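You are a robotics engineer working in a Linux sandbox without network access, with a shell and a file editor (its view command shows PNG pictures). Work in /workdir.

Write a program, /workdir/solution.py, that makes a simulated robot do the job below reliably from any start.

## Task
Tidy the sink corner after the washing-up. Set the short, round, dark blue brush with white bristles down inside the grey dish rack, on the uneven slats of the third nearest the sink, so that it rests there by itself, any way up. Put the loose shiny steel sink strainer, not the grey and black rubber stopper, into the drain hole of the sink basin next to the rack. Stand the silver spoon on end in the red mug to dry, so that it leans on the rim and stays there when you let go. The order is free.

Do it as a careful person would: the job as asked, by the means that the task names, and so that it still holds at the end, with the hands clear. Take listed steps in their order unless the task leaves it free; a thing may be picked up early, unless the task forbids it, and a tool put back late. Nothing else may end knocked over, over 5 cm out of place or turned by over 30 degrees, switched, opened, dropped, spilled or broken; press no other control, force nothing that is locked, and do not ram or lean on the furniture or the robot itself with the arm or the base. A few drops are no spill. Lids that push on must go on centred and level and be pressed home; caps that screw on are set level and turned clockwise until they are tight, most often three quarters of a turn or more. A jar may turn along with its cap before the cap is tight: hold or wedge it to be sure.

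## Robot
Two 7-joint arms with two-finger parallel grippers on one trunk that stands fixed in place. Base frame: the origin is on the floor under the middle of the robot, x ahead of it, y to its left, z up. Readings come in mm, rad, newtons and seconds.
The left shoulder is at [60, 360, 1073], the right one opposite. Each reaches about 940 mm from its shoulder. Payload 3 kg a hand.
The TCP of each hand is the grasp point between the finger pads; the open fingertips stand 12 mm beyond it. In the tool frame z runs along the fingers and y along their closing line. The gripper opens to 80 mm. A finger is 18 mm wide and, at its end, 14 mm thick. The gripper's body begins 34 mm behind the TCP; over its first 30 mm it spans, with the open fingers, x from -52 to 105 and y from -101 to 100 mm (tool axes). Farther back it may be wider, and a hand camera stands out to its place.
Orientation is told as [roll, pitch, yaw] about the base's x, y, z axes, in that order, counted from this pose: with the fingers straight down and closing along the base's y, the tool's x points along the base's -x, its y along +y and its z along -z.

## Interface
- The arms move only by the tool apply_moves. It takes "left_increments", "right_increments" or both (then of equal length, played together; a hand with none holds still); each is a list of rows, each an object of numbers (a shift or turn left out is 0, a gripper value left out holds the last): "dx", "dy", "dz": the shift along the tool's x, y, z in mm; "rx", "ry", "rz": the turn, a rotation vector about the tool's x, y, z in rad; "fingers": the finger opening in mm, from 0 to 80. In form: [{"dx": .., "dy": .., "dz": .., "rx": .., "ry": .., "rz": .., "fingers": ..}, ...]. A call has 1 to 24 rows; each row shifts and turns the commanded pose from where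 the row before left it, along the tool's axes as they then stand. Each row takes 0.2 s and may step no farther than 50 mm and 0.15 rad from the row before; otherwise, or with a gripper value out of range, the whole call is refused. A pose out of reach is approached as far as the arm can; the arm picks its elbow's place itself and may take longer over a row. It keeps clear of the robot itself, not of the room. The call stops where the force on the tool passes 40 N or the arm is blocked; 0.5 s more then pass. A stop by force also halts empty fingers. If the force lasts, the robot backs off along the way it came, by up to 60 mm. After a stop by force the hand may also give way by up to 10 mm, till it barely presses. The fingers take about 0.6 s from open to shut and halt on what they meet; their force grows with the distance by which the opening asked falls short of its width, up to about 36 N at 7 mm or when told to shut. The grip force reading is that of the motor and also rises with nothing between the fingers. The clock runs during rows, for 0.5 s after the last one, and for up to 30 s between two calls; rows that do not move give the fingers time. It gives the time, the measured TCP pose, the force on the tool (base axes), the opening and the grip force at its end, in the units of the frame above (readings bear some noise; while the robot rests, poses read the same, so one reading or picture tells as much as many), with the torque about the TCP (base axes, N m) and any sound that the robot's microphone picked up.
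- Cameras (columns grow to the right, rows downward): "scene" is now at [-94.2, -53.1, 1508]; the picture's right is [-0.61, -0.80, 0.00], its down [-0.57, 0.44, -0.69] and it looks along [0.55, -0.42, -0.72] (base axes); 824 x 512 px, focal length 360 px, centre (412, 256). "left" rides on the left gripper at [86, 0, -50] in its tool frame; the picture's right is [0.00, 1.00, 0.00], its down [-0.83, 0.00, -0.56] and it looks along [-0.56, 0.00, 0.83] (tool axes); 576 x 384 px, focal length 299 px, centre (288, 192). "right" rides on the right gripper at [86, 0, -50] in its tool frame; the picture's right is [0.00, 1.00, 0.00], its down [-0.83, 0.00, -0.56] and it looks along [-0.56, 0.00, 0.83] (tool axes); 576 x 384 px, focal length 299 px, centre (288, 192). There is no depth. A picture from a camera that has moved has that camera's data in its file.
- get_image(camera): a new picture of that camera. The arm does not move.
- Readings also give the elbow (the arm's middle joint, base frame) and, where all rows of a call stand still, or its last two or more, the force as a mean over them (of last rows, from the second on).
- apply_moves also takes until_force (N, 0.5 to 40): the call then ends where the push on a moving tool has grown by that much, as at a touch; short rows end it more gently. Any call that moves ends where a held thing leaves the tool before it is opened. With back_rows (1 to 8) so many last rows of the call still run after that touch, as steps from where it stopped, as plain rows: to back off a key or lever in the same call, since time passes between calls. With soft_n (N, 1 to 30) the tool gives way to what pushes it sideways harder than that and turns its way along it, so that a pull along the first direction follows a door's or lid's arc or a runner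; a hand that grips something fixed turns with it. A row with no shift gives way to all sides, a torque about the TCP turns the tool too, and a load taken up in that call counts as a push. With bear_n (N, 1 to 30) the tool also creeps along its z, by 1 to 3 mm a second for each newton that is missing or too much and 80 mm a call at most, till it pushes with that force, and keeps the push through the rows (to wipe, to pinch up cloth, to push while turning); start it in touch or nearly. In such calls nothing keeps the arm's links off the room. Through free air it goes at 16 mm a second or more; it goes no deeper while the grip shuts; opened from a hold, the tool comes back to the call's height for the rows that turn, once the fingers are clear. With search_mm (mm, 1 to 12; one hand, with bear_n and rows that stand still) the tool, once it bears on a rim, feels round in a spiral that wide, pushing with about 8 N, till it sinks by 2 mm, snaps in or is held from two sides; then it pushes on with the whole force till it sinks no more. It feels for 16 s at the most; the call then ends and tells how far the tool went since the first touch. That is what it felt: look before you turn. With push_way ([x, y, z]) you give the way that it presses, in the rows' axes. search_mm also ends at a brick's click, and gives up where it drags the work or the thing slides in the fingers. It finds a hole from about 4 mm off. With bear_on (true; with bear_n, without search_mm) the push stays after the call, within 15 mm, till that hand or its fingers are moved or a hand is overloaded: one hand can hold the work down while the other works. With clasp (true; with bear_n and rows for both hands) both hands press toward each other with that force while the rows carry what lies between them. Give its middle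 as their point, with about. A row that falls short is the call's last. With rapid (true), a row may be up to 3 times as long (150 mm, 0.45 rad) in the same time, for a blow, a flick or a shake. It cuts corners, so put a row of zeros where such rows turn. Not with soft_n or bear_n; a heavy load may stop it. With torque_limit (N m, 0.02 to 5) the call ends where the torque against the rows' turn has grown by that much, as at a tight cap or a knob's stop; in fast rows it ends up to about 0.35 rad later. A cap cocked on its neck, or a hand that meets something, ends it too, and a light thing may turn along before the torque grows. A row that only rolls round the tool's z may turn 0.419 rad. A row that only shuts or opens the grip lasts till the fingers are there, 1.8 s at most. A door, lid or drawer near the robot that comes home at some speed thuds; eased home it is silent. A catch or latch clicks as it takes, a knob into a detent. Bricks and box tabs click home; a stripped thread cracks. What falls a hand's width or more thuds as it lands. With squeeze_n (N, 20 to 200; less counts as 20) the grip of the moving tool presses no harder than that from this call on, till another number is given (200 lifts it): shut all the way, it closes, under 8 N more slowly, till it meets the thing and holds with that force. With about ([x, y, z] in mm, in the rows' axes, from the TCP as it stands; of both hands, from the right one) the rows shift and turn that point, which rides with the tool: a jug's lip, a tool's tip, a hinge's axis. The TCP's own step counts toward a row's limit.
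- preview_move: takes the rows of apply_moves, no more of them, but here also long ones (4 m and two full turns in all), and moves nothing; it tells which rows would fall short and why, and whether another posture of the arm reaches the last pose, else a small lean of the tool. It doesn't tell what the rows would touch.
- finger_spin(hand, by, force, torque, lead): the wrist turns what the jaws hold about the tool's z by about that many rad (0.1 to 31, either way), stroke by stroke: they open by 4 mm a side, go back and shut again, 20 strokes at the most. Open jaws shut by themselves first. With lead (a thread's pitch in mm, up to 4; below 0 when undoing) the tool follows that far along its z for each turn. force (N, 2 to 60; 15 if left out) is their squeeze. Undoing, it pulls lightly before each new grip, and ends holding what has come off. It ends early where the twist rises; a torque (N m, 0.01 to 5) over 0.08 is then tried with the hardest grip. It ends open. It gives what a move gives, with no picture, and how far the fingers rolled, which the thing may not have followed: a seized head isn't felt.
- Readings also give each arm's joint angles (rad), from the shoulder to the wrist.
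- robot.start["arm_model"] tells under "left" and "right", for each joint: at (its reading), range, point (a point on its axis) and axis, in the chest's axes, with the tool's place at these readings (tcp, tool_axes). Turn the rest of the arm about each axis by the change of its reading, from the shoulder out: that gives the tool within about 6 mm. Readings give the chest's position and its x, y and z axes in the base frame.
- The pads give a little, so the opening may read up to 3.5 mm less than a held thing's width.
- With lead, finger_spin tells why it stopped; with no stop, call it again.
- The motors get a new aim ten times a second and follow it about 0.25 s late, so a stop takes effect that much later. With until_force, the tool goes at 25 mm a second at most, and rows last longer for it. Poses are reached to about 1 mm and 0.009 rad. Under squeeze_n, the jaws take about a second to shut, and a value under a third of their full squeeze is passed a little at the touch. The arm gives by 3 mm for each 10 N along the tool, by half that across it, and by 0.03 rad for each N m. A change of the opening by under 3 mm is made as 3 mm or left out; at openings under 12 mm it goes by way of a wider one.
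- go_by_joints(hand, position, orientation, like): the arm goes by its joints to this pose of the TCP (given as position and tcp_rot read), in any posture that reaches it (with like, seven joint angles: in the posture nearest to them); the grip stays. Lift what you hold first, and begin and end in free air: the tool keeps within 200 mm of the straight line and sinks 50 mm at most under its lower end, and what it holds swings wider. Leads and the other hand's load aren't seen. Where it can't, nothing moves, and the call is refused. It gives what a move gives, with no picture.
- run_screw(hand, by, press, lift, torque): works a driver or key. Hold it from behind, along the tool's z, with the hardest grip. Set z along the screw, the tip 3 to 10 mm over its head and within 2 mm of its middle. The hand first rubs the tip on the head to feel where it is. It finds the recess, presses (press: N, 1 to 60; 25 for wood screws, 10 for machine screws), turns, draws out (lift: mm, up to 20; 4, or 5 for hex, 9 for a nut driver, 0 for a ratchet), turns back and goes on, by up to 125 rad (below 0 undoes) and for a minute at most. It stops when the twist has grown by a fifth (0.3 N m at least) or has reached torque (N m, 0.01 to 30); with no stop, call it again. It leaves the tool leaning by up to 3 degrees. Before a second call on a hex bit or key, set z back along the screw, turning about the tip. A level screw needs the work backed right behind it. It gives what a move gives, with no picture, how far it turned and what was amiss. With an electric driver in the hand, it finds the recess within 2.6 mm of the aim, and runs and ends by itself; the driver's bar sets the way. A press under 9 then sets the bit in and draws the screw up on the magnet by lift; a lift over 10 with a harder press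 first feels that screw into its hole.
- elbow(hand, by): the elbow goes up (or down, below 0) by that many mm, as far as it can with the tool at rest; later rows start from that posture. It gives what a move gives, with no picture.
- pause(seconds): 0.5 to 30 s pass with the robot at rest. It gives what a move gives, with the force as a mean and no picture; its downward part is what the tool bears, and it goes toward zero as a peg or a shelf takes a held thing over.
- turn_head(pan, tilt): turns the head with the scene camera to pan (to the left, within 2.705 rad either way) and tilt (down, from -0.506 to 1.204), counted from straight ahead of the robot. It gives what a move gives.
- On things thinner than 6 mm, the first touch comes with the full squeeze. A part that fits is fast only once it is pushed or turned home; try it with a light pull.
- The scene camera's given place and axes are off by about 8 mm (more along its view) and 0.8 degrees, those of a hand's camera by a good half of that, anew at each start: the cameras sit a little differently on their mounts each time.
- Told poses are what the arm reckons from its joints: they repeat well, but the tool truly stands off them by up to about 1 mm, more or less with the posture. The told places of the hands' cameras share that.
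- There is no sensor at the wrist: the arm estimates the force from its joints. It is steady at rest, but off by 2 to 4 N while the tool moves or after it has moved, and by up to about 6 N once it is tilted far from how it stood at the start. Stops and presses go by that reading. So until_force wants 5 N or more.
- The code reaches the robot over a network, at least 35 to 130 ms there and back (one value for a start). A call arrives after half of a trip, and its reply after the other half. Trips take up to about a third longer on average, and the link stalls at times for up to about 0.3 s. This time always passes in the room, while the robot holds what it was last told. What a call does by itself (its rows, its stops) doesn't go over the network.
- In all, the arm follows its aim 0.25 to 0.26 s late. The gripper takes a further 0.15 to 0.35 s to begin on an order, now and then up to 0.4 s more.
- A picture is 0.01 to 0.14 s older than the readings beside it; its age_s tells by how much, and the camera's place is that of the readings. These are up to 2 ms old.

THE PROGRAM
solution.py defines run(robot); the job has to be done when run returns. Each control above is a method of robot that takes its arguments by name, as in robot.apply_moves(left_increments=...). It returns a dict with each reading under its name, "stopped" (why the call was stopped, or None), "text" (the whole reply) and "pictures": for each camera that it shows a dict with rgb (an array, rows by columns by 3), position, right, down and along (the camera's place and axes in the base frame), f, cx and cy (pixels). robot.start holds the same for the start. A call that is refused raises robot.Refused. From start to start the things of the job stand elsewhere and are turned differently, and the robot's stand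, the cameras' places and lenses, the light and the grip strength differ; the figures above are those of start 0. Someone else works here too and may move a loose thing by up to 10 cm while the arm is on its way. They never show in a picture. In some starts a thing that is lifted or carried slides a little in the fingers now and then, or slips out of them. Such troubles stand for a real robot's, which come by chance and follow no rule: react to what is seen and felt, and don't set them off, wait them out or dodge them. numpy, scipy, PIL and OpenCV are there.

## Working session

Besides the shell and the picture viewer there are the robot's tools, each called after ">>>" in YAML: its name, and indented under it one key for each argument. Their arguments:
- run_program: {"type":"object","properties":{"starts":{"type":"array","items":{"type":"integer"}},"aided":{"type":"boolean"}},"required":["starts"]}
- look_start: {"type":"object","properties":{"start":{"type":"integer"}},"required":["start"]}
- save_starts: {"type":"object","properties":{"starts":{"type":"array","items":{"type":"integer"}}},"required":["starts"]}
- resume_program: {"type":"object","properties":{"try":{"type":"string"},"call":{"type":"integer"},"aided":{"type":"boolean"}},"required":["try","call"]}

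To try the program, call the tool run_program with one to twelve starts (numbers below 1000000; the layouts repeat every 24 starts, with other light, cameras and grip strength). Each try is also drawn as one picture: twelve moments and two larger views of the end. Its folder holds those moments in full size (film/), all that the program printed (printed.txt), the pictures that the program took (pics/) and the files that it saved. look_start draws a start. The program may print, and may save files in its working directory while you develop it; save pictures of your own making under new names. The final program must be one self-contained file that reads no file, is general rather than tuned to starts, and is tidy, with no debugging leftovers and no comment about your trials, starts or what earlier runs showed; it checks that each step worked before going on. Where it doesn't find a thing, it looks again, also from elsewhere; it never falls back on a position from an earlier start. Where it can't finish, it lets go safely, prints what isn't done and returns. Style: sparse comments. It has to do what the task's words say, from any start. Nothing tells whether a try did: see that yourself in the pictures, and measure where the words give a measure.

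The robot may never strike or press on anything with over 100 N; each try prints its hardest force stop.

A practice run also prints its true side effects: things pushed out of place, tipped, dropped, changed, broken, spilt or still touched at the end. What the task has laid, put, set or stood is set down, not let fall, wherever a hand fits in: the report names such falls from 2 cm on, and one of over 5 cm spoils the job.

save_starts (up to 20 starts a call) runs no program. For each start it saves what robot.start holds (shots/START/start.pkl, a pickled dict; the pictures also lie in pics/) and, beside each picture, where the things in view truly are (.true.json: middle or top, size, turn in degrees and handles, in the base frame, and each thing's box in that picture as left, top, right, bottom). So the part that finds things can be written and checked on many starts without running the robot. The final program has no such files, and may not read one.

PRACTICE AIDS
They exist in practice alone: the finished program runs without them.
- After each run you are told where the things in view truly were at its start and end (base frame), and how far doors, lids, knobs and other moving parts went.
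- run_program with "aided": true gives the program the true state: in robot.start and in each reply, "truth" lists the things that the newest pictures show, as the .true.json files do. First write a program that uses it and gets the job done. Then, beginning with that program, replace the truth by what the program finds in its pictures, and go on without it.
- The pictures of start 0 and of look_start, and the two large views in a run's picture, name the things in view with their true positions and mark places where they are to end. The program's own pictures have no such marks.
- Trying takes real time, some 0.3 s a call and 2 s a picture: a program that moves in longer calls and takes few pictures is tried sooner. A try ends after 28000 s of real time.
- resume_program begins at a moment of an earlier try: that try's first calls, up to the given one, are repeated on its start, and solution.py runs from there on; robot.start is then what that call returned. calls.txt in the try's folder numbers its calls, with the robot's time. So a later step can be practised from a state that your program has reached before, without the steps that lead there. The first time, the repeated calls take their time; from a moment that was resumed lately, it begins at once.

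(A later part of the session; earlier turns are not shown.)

```bash
cd /workdir && ls && wc -l src/*.py && cat runs/042_start144/dev.txt | cut -c1-220 | tail -120
```

```text
__pycache__
aid.py
aid2.py
build.py
cal.py
dev.py
devlog.py
e_all.py
e_pick.py
ed.py
final.py
geo.py
inject_drop.py
inject_fall.py
inject_only.py
inject_rake.py
inject_spoon.py
kin.py
layouts.pkl
lg.py
lib.py
m1.py
m2.py
m3.py
mont.py
off.py
ov.py
pics
rep.py
runs
s1.py
s2.py
sheet.py
shots
solution.py
sp.sh
src
src_019
src_029b
src_034
src_036
src_aided
start0
t1.py
t10.py
t11.py
t12.py
t13.py
t14.py
t15.py
t2.py
t20.py
t21.py
t22.py
t23.py
t24.py
t25.py
t26.py
t27.py
t28.py
t29.py
t3.py
t30.py
t31.py
t32.py
t33.py
t34.py
t35.py
t36.py
t37.py
t38.py
t39.py
t4.py
t40.py
t41.py
t42.py
t43.py
t44.py
t45.py
t46.py
t47.py
t48.py
t49.py
t5.py
t50.py
t51.py
t52.py
t53.py
t54.py
t55.py
t56.py
t57.py
t58.py
t59.py
t6.py
t7.py
t8.py
t9.py
tab.py
tomo.py
tomo2.py
tomo3.py
tomo4.py
v2.py
vt.py
  497 src/a_motion.py
  335 src/b_vision.py
  210 src/c_job.py
  529 src/d_job.py
  154 src/things.py
    9 src/things_aid.py
 1734 total
7 KITCHEN [0, 1] [ 537.3 -552.5  923.1] 0.63 [0.42] 1.3s
7 kitchen [ 537.3 -552.5    0. ]
9 seek mug [2] [-161.  359.  958.] tilt 0.0 0.79 err [-12.4  -6.8   0.9] 2d 0.5s
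23 mount right 3 [-0.4 -2.1 -5.   2.1 -5.5  2.6]
23 seek spoon [3, 4, 5] [-156.  530.  919.] tilt 2.0 0.55 err [ 0.1 -0.1 -0. ] 2d 6.4s
42 DRAIN [6, 7] [ 558.5 -548.2  746. ] 0.5 [0.08] 0.8s
51 RACK [8, 9] [663.4 -88.5 940.4] 0.4 [0.34] 1.3s
65 seek stopper [10, 11] [233. 173. 931.] tilt 0.0 0.75 err [-0.6  0.4  0.5] 0d 1.0s
65 seek brush [10, 11] [258.  49. 957.] tilt 90.0 0.83 err [-0.3  2.6 -1.5] 1d 1.9s
65 seek strainer [10, 11] [263. -46. 951.] tilt 45.0 0.38 err [ 0.2  0.9 -0.3] 1d 1.7s
80 seek brush [12, 13] [259.  49. 957.] tilt 90.0 0.73 err [ 0.3  2.6 -0.6] 1d 2.0s
80   brush_grasp r [25.9 16.4  0.   0.6] gap 8.2 cost 3.5 
86   confirm 14 0.76 1.5
88   confirm 15 0.65 1.1
96   load 15  [10.2  0.   9.3] w 57.6 
96   brush_set_down r [   0.2 -165.1   -3.    -0.7] gap 25.0 cost 1.2 
105   load 15  [10.2  0.   9.3] w 57.6 
106   load 15  [10.2  0.   9.3] w 57.6 
111   lowered -0.3 w 57.6
119 seek brush [16, 17] [ 93. 361. 970.] tilt 90.0 0.72 err [ 0.5  2.3 -0.6] 0d 0.9s
130 seek strainer [18, 19] [262. -46. 952.] tilt 45.0 0.39 err [-0.5  0.5  1.2] 1d 1.1s
130   strainer_grasp r [-48.9  78.2   0.1  -0.4] gap 9.0 cost 6.5 
138   confirm 20 0.33 3.4
140   confirm 21 0.32 1.8
146   load 22  [18.4  0.  11.5] w 15.2 err [-0.2  0.7  1.1] 1d
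146   strainer_set_down r [80.8 20.2  0.1  0.6] gap 8.3 cost 1.1 {'seat': np.False_}
159   load 23  [18.4  0.  11.5] w 15.2 err [ 0.3 -0.3  0.7] 2d
161   load 24  [18.4  0.  11.5] w 15.2 err [-0.1 -0.8  0.9] 1d
165   lowered 1.2 w 15.1
186 seek strainer [25, 26] [ -2.  -0. 756.] tilt 21.0 0.4 err [-1.  -0.3  0.7] 1d 3.3s
186   strainer_grasp r [0.  0.4 0.1 0.1] gap 13.9 cost 0.2 
195   confirm 27 0.35 2.8
197   confirm 28 0.36 0.6
204   load 29 CHANGED [ 6.1 -0.7 28.1] w 15.2 err [-0.2 -0.9  0.9] 2d
204   strainer_set_down r [-99.5   0.    0.1   0.6] gap 20.3 cost 0.2 {'seat': np.True_}
207   load 30  [ 6.1 -0.7 28.1] w 15.0 err [-0.7 -0.8  1.1] 2d
209   load 31  [ 6.1 -0.7 28.1] w 15.0 err [-0.4 -0.3  0.7] 0d
213   lowered 0.1 w 15.0
230 seek strainer [32, 33] [  0.   0. 735.] tilt 1.0 0.4 err [-0.1 -0.1  0.4] 1d 3.3s
248 seek spoon [34, 35] [-177.  526.  920.] tilt 3.0 0.57 err [ 0.7 -0.6  0.9] 3d 2.3s
256 seek mug [36, 37] [-171.  362.  958.] tilt 0.0 0.47 err [-0.8 -0.1  0.8] 2d 0.9s
263   head 38 [-12.6  -3.2   0.5] 0.85
263   spoon_grasp r [-32.1  30.    0.1] gap 8.1 cost 9.1 
263   spoon_set_down r [-85.6   1.   22. ] gap 21.7 cost 0.6 
263   spoon_grasp r [-32.1  32.3   0. ] gap 12.4 cost 1.0 
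263   spoon_set_down r [111.4   0.8  22. ] gap 22.1 cost 0.8 
263   spoon_grasp l [-32.   30.1   0.1] gap 8.0 cost 9.2 
263   spoon_set_down l [35.5 -4.4 21.9] gap 21.0 cost 1.3 
263   spoon_grasp l [-32.1  32.1   0. ] gap 12.4 cost 1.2 
263   spoon_set_down l [-1.  -0.4 22. ] gap 21.9 cost 1.2 
278   confirm 39 0.45 1.9
280   confirm 40 0.47 1.6
283 stopped apply_moves stopped in row 15 (right hand): the force on the tool passed its limit at 40 N (the readings are from after the stop); the commanded pose is now the m
288   load 41  [27.6 -0.  25. ] w 9.8 err [ 0.6 -0.1  0.9] 1d
288   spoon_set_down r [-29.6  -3.2  22. ] gap 22.1 cost 0.9 
300   load 42  [27.6 -0.  25. ] w 9.6 err [-3.8  2.3 -0. ] 3d
300   head 43 [-0.2 -0.3 -0.7] 0.69
302   load 44  [27.6 -0.  25. ] w 9.6 err [-3.3  2.4  0.2] 3d
302   head 45 [-14.3  46.9  -0.2] 0.15
308   lowered 0.6 w 9.6
324 seek mug [46, 47] [-171.  362.  958.] tilt 0.0 0.47 err [-0.9  0.6  1.2] 2d 0.5s
324 seek spoon [46, 47] [-140.  345.  999.] tilt 64.0 0.43 err [-1.6  0.4 -2.2] 1d 2.8s
334 seek mug [46, 47, 48, 49] [-170.  362.  958.] tilt 0.0 0.51 err [-0.7  0.5  1.1] 2d 0.7s
334 seek spoon [46, 47, 48, 49] [-140.  344. 1000.] tilt 64.0 0.39 err [-1.3  0.1 -0.7] 1d 4.4s
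342 end
```

```bash
cd /workdir && cat src/a_motion.py
```

```text
"""Tidy the sink corner: brush into the rack, strainer into the drain, spoon into the mug."""
import contextlib
import functools
import itertools
from collections import namedtuple
from dataclasses import dataclass

import cv2
import numpy as np
from scipy.ndimage import minimum_filter
from scipy.optimize import least_squares, minimize
from scipy.spatial.transform import Rotation

UP = np.array([0.0, 0.0, 1.0])
TOOL_DOWN = np.diag([-1.0, 1.0, -1.0])
CAMERA_AT = np.array([86.0, 0.0, -50.0])
CAMERA_ALONG = np.array([-0.56, 0.0, 0.83])

# Heights of the kitchen's surfaces in mm.
COUNTER_Z = 910.0
DECK_Z = 914.0
MAT_Z = 929.0
SLATS_Z = 941.0
BASIN_Z = 757.0
DRAIN_Z = 745.0
MUG_FLOOR_Z = 917.0

rng = np.random.default_rng(1)


class Trouble(Exception):
    """A step did not go as planned."""


class NotFound(Trouble):
    """A thing was seen nowhere."""


class OutOfSight(Trouble):
    """No hand can bring its camera to look at a place."""


MISHAPS = (Trouble, ValueError, cv2.error)


# ---------------------------------------------------------------- geometry

def unit(v):
    v = np.asarray(v, float)
    return v / np.maximum(np.linalg.norm(v, axis=-1, keepdims=True), 1e-9)


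def dot(a, b):
    return np.sum(a * b, axis=-1)


def flat(v):
    return np.asarray(v, float) * [1, 1, 0]


def angle(a, b):
    return np.degrees(np.arccos(np.clip(dot(unit(a), unit(b)), -1, 1)))


def heading(yaw, tilt=90.0):
    """Unit vector that leans from the vertical by tilt toward yaw (degrees)."""
    yaw, tilt = np.broadcast_arrays(np.radians(yaw), np.radians(tilt))
    return np.stack([np.sin(tilt) * np.cos(yaw), np.sin(tilt) * np.sin(yaw), np.cos(tilt)], -1)


def turn(axis, degrees):
    vector = unit(axis) * np.radians(degrees)[..., None]
    return Rotation.from_rotvec(vector.reshape(-1, 3)).as_matrix().reshape(*vector.shape, 3)


def apply(matrix, v):
    return np.einsum("...ij,...j->...i", matrix, v)


def across(v, axis):
    """Unit vector along the part of v that is square to axis."""
    return unit(v - dot(v, axis)[..., None] * axis)


def square(z, y):
    """Axes with that y, and with z as nearly as it allows."""
    z = across(z, y)
    return np.stack([np.cross(y, z), y, z], -1)


def aim(a, b):
    """Smallest rotation that takes direction a to direction b."""
    return turn(np.cross(a, b) + [1e-9, 0, 0], angle(a, b))


def box_gap(points, low, high, rounding=0.0):
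    low, high = np.array(low, np.float32), np.array(high, np.float32)
    d = [np.abs(c - (a + b) / 2) - ((b - a) / 2 - rounding) for c, a, b in zip(points, low, high)]
    outside = np.sqrt(sum(np.maximum(c, 0) ** 2 for c in d))
    return outside + np.minimum(np.maximum(np.maximum(d[0], d[1]), d[2]), 0) - rounding


def rod_gap(points, a, b, radius):
    a = np.array(a, np.float32)
    d = np.array(b, np.float32) - a
    rel = [c - o for c, o in zip(points, a)]
    t = np.clip(sum(c * k for c, k in zip(rel, d)) / max(float(d @ d), 1e-6), 0, 1)
    return np.sqrt(sum((c - t * k) ** 2 for c, k in zip(rel, d))) - radius


def drum_gap(points, middle, axis, radius, half_length):
    rel = [c - np.float32(o) for c, o in zip(points, middle)]
    along = np.abs(sum(c * np.float32(k) for c, k in zip(rel, axis)))
    side = np.sqrt(np.maximum(sum(c * c for c in rel) - along ** 2, 0)) - radius
    end = along - half_length
    return np.hypot(np.maximum(side, 0), np.maximum(end, 0)) + np.minimum(np.maximum(side, end), 0)


class Room:
    """Obstacles; the fixed ones are measured from the middle of the drain."""

    def __init__(self, drain):
        self.drain = flat(drain)
        self.rack = self.drain + [105, 461, 0]
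        self.spout = 135.0
        self.things = {}

    def tap(self, spout=None):
        out = heading(self.spout if spout is None else spout)
        foot = self.drain + [243, -189, 0]
        arc = [foot + out * 112 * (1 - np.cos(t)) + UP * (1224 + 112 * np.sin(t))
               for t in np.linspace(0, 2.95, 7)]
        line = [foot + UP * 925, foot + UP * 1060] + arc + [foot + out * 245 + UP * 1108]
        return list(zip(line, line[1:], [25] + [15] * 7 + [19]))

    def gap(self, points, ignore=()):
        """Distance from each point to the nearest obstacle."""
        world = np.moveaxis(points, -1, 0).astype(np.float32)
        p = [c - np.float32(o) for c, o in zip(world, self.drain)]
        hollow = -box_gap(p, (-194, -174, BASIN_Z), (182, 188, 2000), 50)
        above = p[2] - np.where(p[1] < 255, DECK_Z, COUNTER_Z).astype(np.float32)
        gaps = [np.where(hollow > 0, np.hypot(hollow, np.maximum(above, 0)), np.maximum(hollow, above)),
                343 - p[0],
                box_gap(p, (145, -520, 905), (310, 115, 922)),
                box_gap(p, (175, -520, 905), (305, 102, MAT_Z)),
                box_gap(p, (120, -700, 900), (345, -220, 1020)),
                box_gap(p, (-300, -2000, 900), (345, -650, 1160))]
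        r = [c - np.float32(o) for c, o in zip(world, self.rack)]
        inside = box_gap(r, (-150, -160, SLATS_Z), (146, 165, 2000))
        gaps += [np.maximum(box_gap(r, (-168, -195, 900), (170, 225, 1008)), -inside),
                 box_gap(r, (-58, -5, 900), (70, 170, 985)),
                 box_gap(r, (-135, -224, 998), (150, -190, 1016)),
                 box_gap(r, (160, -200, 900), (240, -40, 1048))]
        gaps += [rod_gap(world, *rod) for rod in self.tap()]
        gaps += [drum_gap(world, *drum) for name, drums in self.things.items() if name not in ignore
                 for drum in drums]
        return functools.reduce(np.minimum, gaps)

    def support(self, points):
        """Height of the surface that a thing rests on at each point."""
        x, y = np.moveaxis(points - self.drain, -1, 0)[:2]
        u, v = np.moveaxis(points - self.rack, -1, 0)[:2]
        return np.select([(x > 145) & (x < 310) & (y > -520) & (y < 115),
                          (x > -200) & (x < 190) & (np.abs(y) < 190),
                          (np.abs(u) < 160) & (np.abs(v) < 180),
                          (x > -242) & (x < 290) & (y < 250)],
                         [MAT_Z, BASIN_Z, SLATS_Z, DECK_Z], COUNTER_Z)

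    def over_top(self, points):
        """How far inside the counter's edges each point is."""
        p = points - self.drain
        return np.minimum(np.minimum(p[..., 0] + 294, 875 - p[..., 1]), p[..., 1] + 240)

    def off_towel(self, points):
        return box_gap(np.moveaxis(points - self.drain, -1, 0), (-204, 680, 0), (48, 864, 2000))


# ---------------------------------------------------------------- arms

HAND_BALLS = np.array(
    [(0, y, -52, 19) for y in np.linspace(-82, 82, 9)]
    + [(0, y, -88, 22) for y in np.linspace(-76, 76, 6)]
    + [(x, y, -43, 10) for x in (-8, 8) for y in (-90, 90)]
    + [(88, 0, -66, 21), (55, 0, -84, 13), (-39, 0, -57, 20), (-39, 0, -72, 20),
       (0, -72, -124, 24), (0, 72, -124, 24), (0, 0, -126, 48), (0, 0, -165, 52),
       (0, 0, -207, 54), (0, 0, -252, 56)], float)
FINGER_BALLS = np.array([(-4, 7, 4, 7), (4, 7, 4, 7), (0, 8, -7, 9), (0, 17, -24, 10)], float)
FOREARM_BALLS = [(330, 0, 62), (280, 0, 62), (235, 0, 62), (195, 15, 60), (160, 35, 56),
                 (120, 58, 50), (80, 70, 52), (40, 78, 54), (0, 80, 56), (0, 0, 58)]


class Arm:
    """Kinematics of one arm and a cover of balls round it, for many postures at once."""

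    def __init__(self, start, side):
        model = start["arm_model"][side]
        chest, axes = np.array(start["chest position"]), np.array(start["chest axes"])
        self.side = side
        self.zero = np.array(model["at"])
        self.low, self.high = np.array(model["range"]).T
        self.low[[0, 2]], self.high[[0, 2]] = -2.1, 2.1
        self.points = np.array(model["point"]) @ axes + chest
        self.axes = unit(np.array(model["axis"]) @ axes)
        self.tcp = np.array(model["tcp"]) @ axes + chest
        self.rot = Rotation.from_matrix((np.array(model["tool_axes"]) @ axes).T).as_matrix()
        self.skew = np.cross(np.eye(3), self.axes[:, None])
        self.shoulder, _, upper, elbow, wrist = self.points[:5]
        back = self.axes[4] * np.sign(self.axes[4] @ (elbow - wrist))
        inward = self.axes[5] * (1 if side == "right" else -1)
        balls = [(2, self.shoulder + (upper - self.shoulder) * k, 66) for k in (0.55, 0.8)]
        balls += [(3, elbow + self.axes[3] * k, 66) for k in (-45, 45)]
        balls += [(4, wrist + back * a + inward * b, r) for a, b, r in FOREARM_BALLS]
        balls += [(5, (wrist + self.tcp - 215 * self.rot[:, 2]) / 2, 58)]
        self.links, self.centres, self.radii = map(np.array, zip(*balls))
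        self.load = np.zeros((0, 4))

    def frames(self, q):
        d = (q - self.zero)[:, :, None, None]
        turns = np.eye(3) + np.sin(d) * self.skew + (1 - np.cos(d)) * (self.skew @ self.skew)
        shifts = self.points - apply(turns, self.points)
        for i in range(1, 7):
            shifts[:, i] = shifts[:, i - 1] + apply(turns[:, i - 1], shifts[:, i])
            turns[:, i] = turns[:, i - 1] @ turns[:, i]
        return turns, shifts, apply(turns[:, 6], self.tcp) + shifts[:, 6], turns[:, 6] @ self.rot

    def tool(self, q):
        return [v[0] for v in self.frames(q[None])[2:]]

    def jacobian(self, q):
        """Also gives the tool's position and axes."""
        turns, shifts, at, rot = self.frames(q)
        axes = apply(turns, self.axes)
        levers = at[:, None] - apply(turns, self.points) - shifts
        return np.concatenate([np.cross(axes, levers) / 1000, axes], 2), at, rot

    def solve(self, p, rot, q, steps):
        """Least-motion inverse kinematics, as the robot's own follows a row."""
        for step in range(steps + 1):
            jac, at, now = self.jacobian(q)
            error = np.hstack([(p - at) / 1000, Rotation.from_matrix(rot @ now.swapaxes(1, 2)).as_rotvec()])
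            if step == steps:
                return q, np.abs(error * [1, 1, 1, 0.2, 0.2, 0.2]).max(1) < 6e-4
            dq = (jac @ np.linalg.solve(jac.swapaxes(1, 2) @ jac + 1e-4 * np.eye(6), error[..., None]))[..., 0]
            dq *= np.minimum(1, 0.5 / np.maximum(np.abs(dq).max(1, keepdims=True), 1e-9))
            q = np.clip(q + dq, self.low, self.high)

    def awkwardness(self, q):
        """Cost of coming near a singular posture, where the tool strays from a straight line."""
        ease = np.linalg.svd(self.jacobian(q)[0] * [1, 1, 1, 0.3, 0.3, 0.3], compute_uv=False)[:, -1]
        return (np.maximum(0.07 - ease / np.clip(q[:, 3] / 1.5, 0.4, 1), 0) / 0.015) ** 2

    def balls(self, q, width, loaded=True):
        """Centres and radii: the links, then the hand, the fingers and the load."""
        turns, shifts, at, rot = self.frames(q)
        finger = FINGER_BALLS + [0, width / 2, 0, 0]
        own = np.vstack([HAND_BALLS, finger, finger * [1, -1, 1, 1], self.load[:None if loaded else 0]])
        links = apply(turns[:, self.links], self.centres) + shifts[:, self.links]
        hand = at[:, None] + own[:, :3] @ rot.swapaxes(1, 2)
        return np.concatenate([links, hand], 1), np.r_[self.radii, own[:, 3]]

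    def strain(self, q):
        """Cost of coming near the joints' stops or the stretched arm."""
        room = np.minimum(q - self.low, self.high - q)
        return (np.maximum(0.22 - room, 0) ** 2).sum(1) * 500 + np.maximum(0.85 - q[:, 3], 0) ** 2 * 150

    def postures(self, p):
        """Random postures that point toward p."""
        n = len(p)
        q = rng.uniform([-0.5, -0.9, -1.5, 1.0, -1.2, 0.3, -3.2], [0.5, 1.1, 1.5, 2.7, 1.2, 2.0, 1.7], (n, 7))
        way = p - self.shoulder
        q[:, 0] += np.arctan2(way[:, 1], way[:, 0]) * np.sign(self.axes[0, 2]) - 0.7 * q[:, 2]
        return np.clip(q, self.low, self.high)


Plan = namedtuple("Plan", "arm x poses q cost gap")
JOINT_SWEEP = np.array([1, 1, 1, 1, 0.6, 0.6, 0.4])
N_LINKS = len(FOREARM_BALLS) + 5
FINGERS = slice(N_LINKS + len(HAND_BALLS), N_LINKS + len(HAND_BALLS) + 2 * len(FINGER_BALLS))


class Body:
    """Plans and makes the robot's moves."""

    def __init__(self, robot):
        self.robot = robot
        self.state = dict(robot.start)
        self.arms = {side: Arm(robot.start, side) for side in ("right", "left")}
        self.room = None

    def call(self, control, **arguments):
        try:
            reply = getattr(self.robot, control)(**arguments)
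        except self.robot.Refused as refusal:
            raise Trouble(f"{control} was refused: {refusal}") from None
        self.state.update(reply)
        return reply

    def joints(self, arm):
        return np.array(self.state[f"{arm.side}_joint angles"])

    def width(self, arm):
        return self.state[f"{arm.side}_gripper_width"]

    def pose(self, arm):
        rot = Rotation.from_euler("xyz", self.state[f"{arm.side}_tcp_rot"]).as_matrix() @ TOOL_DOWN
        return np.array(self.state[f"{arm.side}_position"]), rot

    def other(self, arm):
        return self.arms["left" if arm.side == "right" else "right"]

    def gaps(self, arm, q, width, ignore=(), loaded=True):
        """Free room round each of the arm's balls, and their centres."""
        centres, radii = arm.balls(q, width, loaded)
        gaps = self.room.gap(centres, ignore) - radii
        points = np.moveaxis(centres, -1, 0).astype(np.float32)
        own = rod_gap(points[:, :, 8:], arm.shoulder - 400 * UP, arm.shoulder + 30 * UP, 105)
        gaps[:, 8:] = np.minimum(gaps[:, 8:], own - radii[8:])
        gaps = np.minimum(gaps, rod_gap(points, (-130, 0, 700), (-130, 0, 1520), 110) - radii)
        other = self.other(arm)
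        theirs, sizes = other.balls(self.joints(other)[None], 80)
        near = [0, 2, 3, 5, 8, 10, 12, 13, N_LINKS + 1, N_LINKS + 7, FINGERS.start - 3, FINGERS.start - 1]
        theirs = np.vstack([theirs[0, near], other.shoulder, other.shoulder - 150 * UP])
        for centre, size in zip(theirs, np.r_[np.maximum(sizes[near], 60), 90, 90]):
            gaps = np.minimum(gaps, rod_gap(points, centre, centre, size + 30) - radii)
        return gaps, centres

    def choose(self, *problem, **options):
        """The best plan of up to three searches, or None."""
        plans = []
        while len(plans) < 3 and not any(plan and plan.cost < 25 for plan in plans):
            plans.append(self.evolve(*problem, **options))
        return min(filter(None, plans), key=lambda plan: plan.cost, default=None)

    def evolve(self, arm, bounds, build, width, ignore=(), margin=12.0, touch=0.0, effort=5, stay=0.6,
               sights=()):
        """Search build's parameters and the arm's posture for the best chain of poses.

        build(x) gives positions, rotations and a cost; the chain runs from the pose that
        matters out into free air. touch is how much nearer than the hand the fingers may come;
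        sights are lines of sight that the arm should stay out of.
        """
        low, high = np.array(bounds, float).T
        here = self.joints(arm)
        x = rng.uniform(low, high, (700, len(low)))
        q, best = None, None
        for step in range(effort):
            p, rot, cost = build(x)
            if q is None:
                q = arm.postures(p[:, 0])
                q[::3] = here
            q, ok = arm.solve(p[:, 0], rot[:, 0], q, 8 if step else 18)
            keep = np.flatnonzero(ok & np.isfinite(cost))
            if not len(keep):
                return best
            x, q, p, rot, cost = x[keep], q[keep], p[keep], rot[keep], cost[keep]
            outer, least = q, np.full(len(q), np.inf)
            for k in range(p.shape[1]):
                if k:
                    before = outer
                    outer, ok = arm.solve(p[:, k], rot[:, k], outer, 3)
                    cost = cost + 500 * ~ok + 60 * np.maximum(np.abs(outer - before).max(1) - 0.35, 0)
                last = k == p.shape[1] - 1
                gaps, centres = self.gaps(arm, outer, width, () if last else ignore, loaded=last)
                if not last:
                    gaps[:, FINGERS] += touch
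                gap = gaps.min(1)
                least = np.minimum(least, gap)
                cost = cost + arm.strain(outer) / p.shape[1] + arm.awkwardness(outer)
            cost = cost + 20 * np.maximum(1 - least / margin, 0) ** 2 + 0.3 * np.maximum(25 - gap, 0)
            for sight in sights:
                cost = cost + 0.1 * np.maximum(-rod_gap(np.moveaxis(centres, -1, 0), *sight, 110).min(1), 0)
            cost = cost + stay * np.linalg.norm((outer - here) * [1, 1, 1, 1, 1, 1, 0.5], axis=1)
            order = np.argsort(cost)[:24]
            i = order[0]
            if least[i] > 0 and cost[i] < 300 and (best is None or cost[i] < best.cost):
                best = Plan(arm, x[i], list(zip(p[i], rot[i])), outer[i], cost[i], least[i])
            parents = order[(rng.random(220) ** 2 * len(order)).astype(int)]
            spread = 0.72 ** step * rng.random((220, 1))
            x = np.clip(x[parents] + rng.normal(size=(220, len(low))) * (high - low) * 0.2 * spread, low, high)
            q = np.clip(q[parents] + rng.normal(size=(220, 7)) * 0.5 * spread, arm.low, arm.high)
        return best

    def hazard(self, arm, q):
        """How badly each posture crowds the room or lifts a load high or near the edge; also its least gap."""
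        gaps, centres = self.gaps(arm, q, self.width(arm))
        cost = (np.maximum(38 - gaps, 0) ** 2).sum(1) / 100 + np.maximum(15 - gaps, 0).sum(1) * 3 + arm.strain(q)
        if len(arm.load):
            load = centres[:, FINGERS.stop:]
            cost += np.maximum((load[..., 2] - arm.load[:, 3]).min(1) - COUNTER_Z - 30, 0) / 12
            cost += np.maximum(110 - self.room.over_top(load.mean(1)), 0) ** 2 / 200
        return cost, gaps.min(1)

    def route(self, arm, goal):
        """A smooth, short and safe path through the joints' space, and the least gap at each of its postures."""
        t, orders = np.linspace(0, 1, 41)[:, None], np.arange(1, 7)
        straight = self.joints(arm) * (1 - t) + goal * t
        waves = np.sin(np.pi * t * orders) / orders
        nudges = np.vstack([np.zeros(7), 0.004 * np.eye(7)])

        def rate(bends):
            path = straight + waves @ bends.reshape(-1, 7)
            probes = (path[1:] + path[:-1])[:, None] / 2 + nudges
            hazard = self.hazard(arm, probes.reshape(-1, 7))[0].reshape(-1, 8)
            steps = np.diff(path, axis=0) * JOINT_SWEEP
            length, here = np.linalg.norm(steps, axis=1, keepdims=True) + 1e-6, hazard[:, :1]
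            slope = (waves[1:] + waves[:-1]).T @ ((hazard[:, 1:] - here) / 0.008 * length)
            slope += np.diff(waves, axis=0).T @ (steps * JOINT_SWEEP * (here / length + 80))
            return (here * length + 40 * length ** 2).sum(), slope.ravel()

        gap = self.hazard(arm, straight)[1]
        wanted = min(20, gap[0] - 4, gap[-1] - 4)
        best = (np.inf, straight, gap)
        if gap.min() > wanted + 15 and not len(arm.load):
            return straight, gap
        for trial, wide in enumerate(np.linspace(0, 1.2, 12)):
            pool = rng.normal(size=(40, 6, 7)) * wide * rng.random((40, 1, 1)) / orders[:, None] ** 2
            rough = self.hazard(arm, (straight + waves @ pool)[:, ::2].reshape(-1, 7))[0].reshape(40, -1).sum(1)
            found = minimize(rate, pool[rough.argmin()].ravel(), jac=True, method="L-BFGS-B", options={"maxfun": 45})
            path = np.clip(straight + waves @ found.x.reshape(-1, 7), arm.low, arm.high)
            if found.fun < best[0]:
                best = found.fun, path, self.hazard(arm, path)[1]
            if best[2].min() > wanted and (trial > 2 or not len(arm.load)):
                break
        if best[2].min() < min(5, wanted):
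            raise Trouble(f"no clear way for the {arm.side} arm")
        return best[1:]

    def hop(self, arm, q):
        p, rot = arm.tool(q)
        rpy = Rotation.from_matrix(rot @ TOOL_DOWN).as_euler("xyz")
        return self.call("go_by_joints", hand=arm.side, position=p.tolist(), orientation=rpy.tolist(),
                         like=q.tolist())["stopped"]

    def stages(self, arm, goal):
        """The fewest postures of a route with safe hops between them; hops are short where room is scarce."""
        path, gap = self.route(arm, goal)
        last = 0
        for k in range(2, len(path)):
            room = np.minimum(gap[last:k + 1], 110)
            chord = self.hazard(arm, np.linspace(path[last], path[k], len(room)))[1]
            long = np.linalg.norm((path[k] - path[last]) * JOINT_SWEEP) ** 2 > max(room.min(), 8) / 150
            if long or (chord < np.minimum(0.85 * room - 1, 45)).any():
                last = k - 1
                yield path[last]
        yield goal

    def travel(self, arm, goal):
        """Go to a posture through free air; draw back from anything in the way."""
        for q in list(self.stages(arm, goal)):
            before = self.joints(arm)
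            stopped = self.hop(arm, q)
            if stopped:
                if not len(arm.load) or self.width(arm) > 1:
                    self.hop(arm, before)
                raise Trouble(stopped)

    def move(self, arm, poses, step=30.0, **options):
        """Straight moves through the poses; with until_force, a touch ends them."""
        p, rot = self.pose(arm)
        rows = []
        for goal, goal_rot in poses:
            spin = Rotation.from_matrix(rot.T @ goal_rot).as_rotvec()
            n = int(max(np.linalg.norm(goal - p) / step, np.linalg.norm(spin) / min(step / 250, 0.14))) + 1
            for _ in range(n):
                rows.append(dict(zip(("dx", "dy", "dz", "rx", "ry", "rz"),
                                     (np.r_[rot.T @ (goal - p), spin] / n).tolist())))
                rot = rot @ Rotation.from_rotvec(spin / n).as_matrix()
            p = goal
        for first in range(0, len(rows), 24):
            reply = self.call("apply_moves", **{f"{arm.side}_increments": rows[first:first + 24]}, **options)
            if reply["stopped"]:
                if "until_force" in options:
                    return
                raise Trouble(reply["stopped"])

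    def shift(self, arm, by, **options):
        p, rot = self.pose(arm)
        self.move(arm, [(p + by, rot)], **options)

    def grip(self, arm, width, **options):
        rows = [{"fingers": float(np.clip(width, 0, 80))}, {}, {}]
        self.call("apply_moves", **{f"{arm.side}_increments": rows}, **options)
        return self.width(arm)

    @contextlib.contextmanager
    def close_in(self, plan, way_out=None):
        """Go to the free end of a plan's chain; whatever happens, come back out along that many of its poses."""
        self.travel(plan.arm, plan.q)
        try:
            yield
        finally:
            inmost = plan.poses[0][0]
            for _ in range(3):
                out = np.linalg.norm(self.pose(plan.arm)[0] - inmost) + 3
                rest = [pose for pose in plan.poses[:way_out] if np.linalg.norm(pose[0] - inmost) > out]
                with contextlib.suppress(Trouble):
                    self.move(plan.arm, rest, 15)
```

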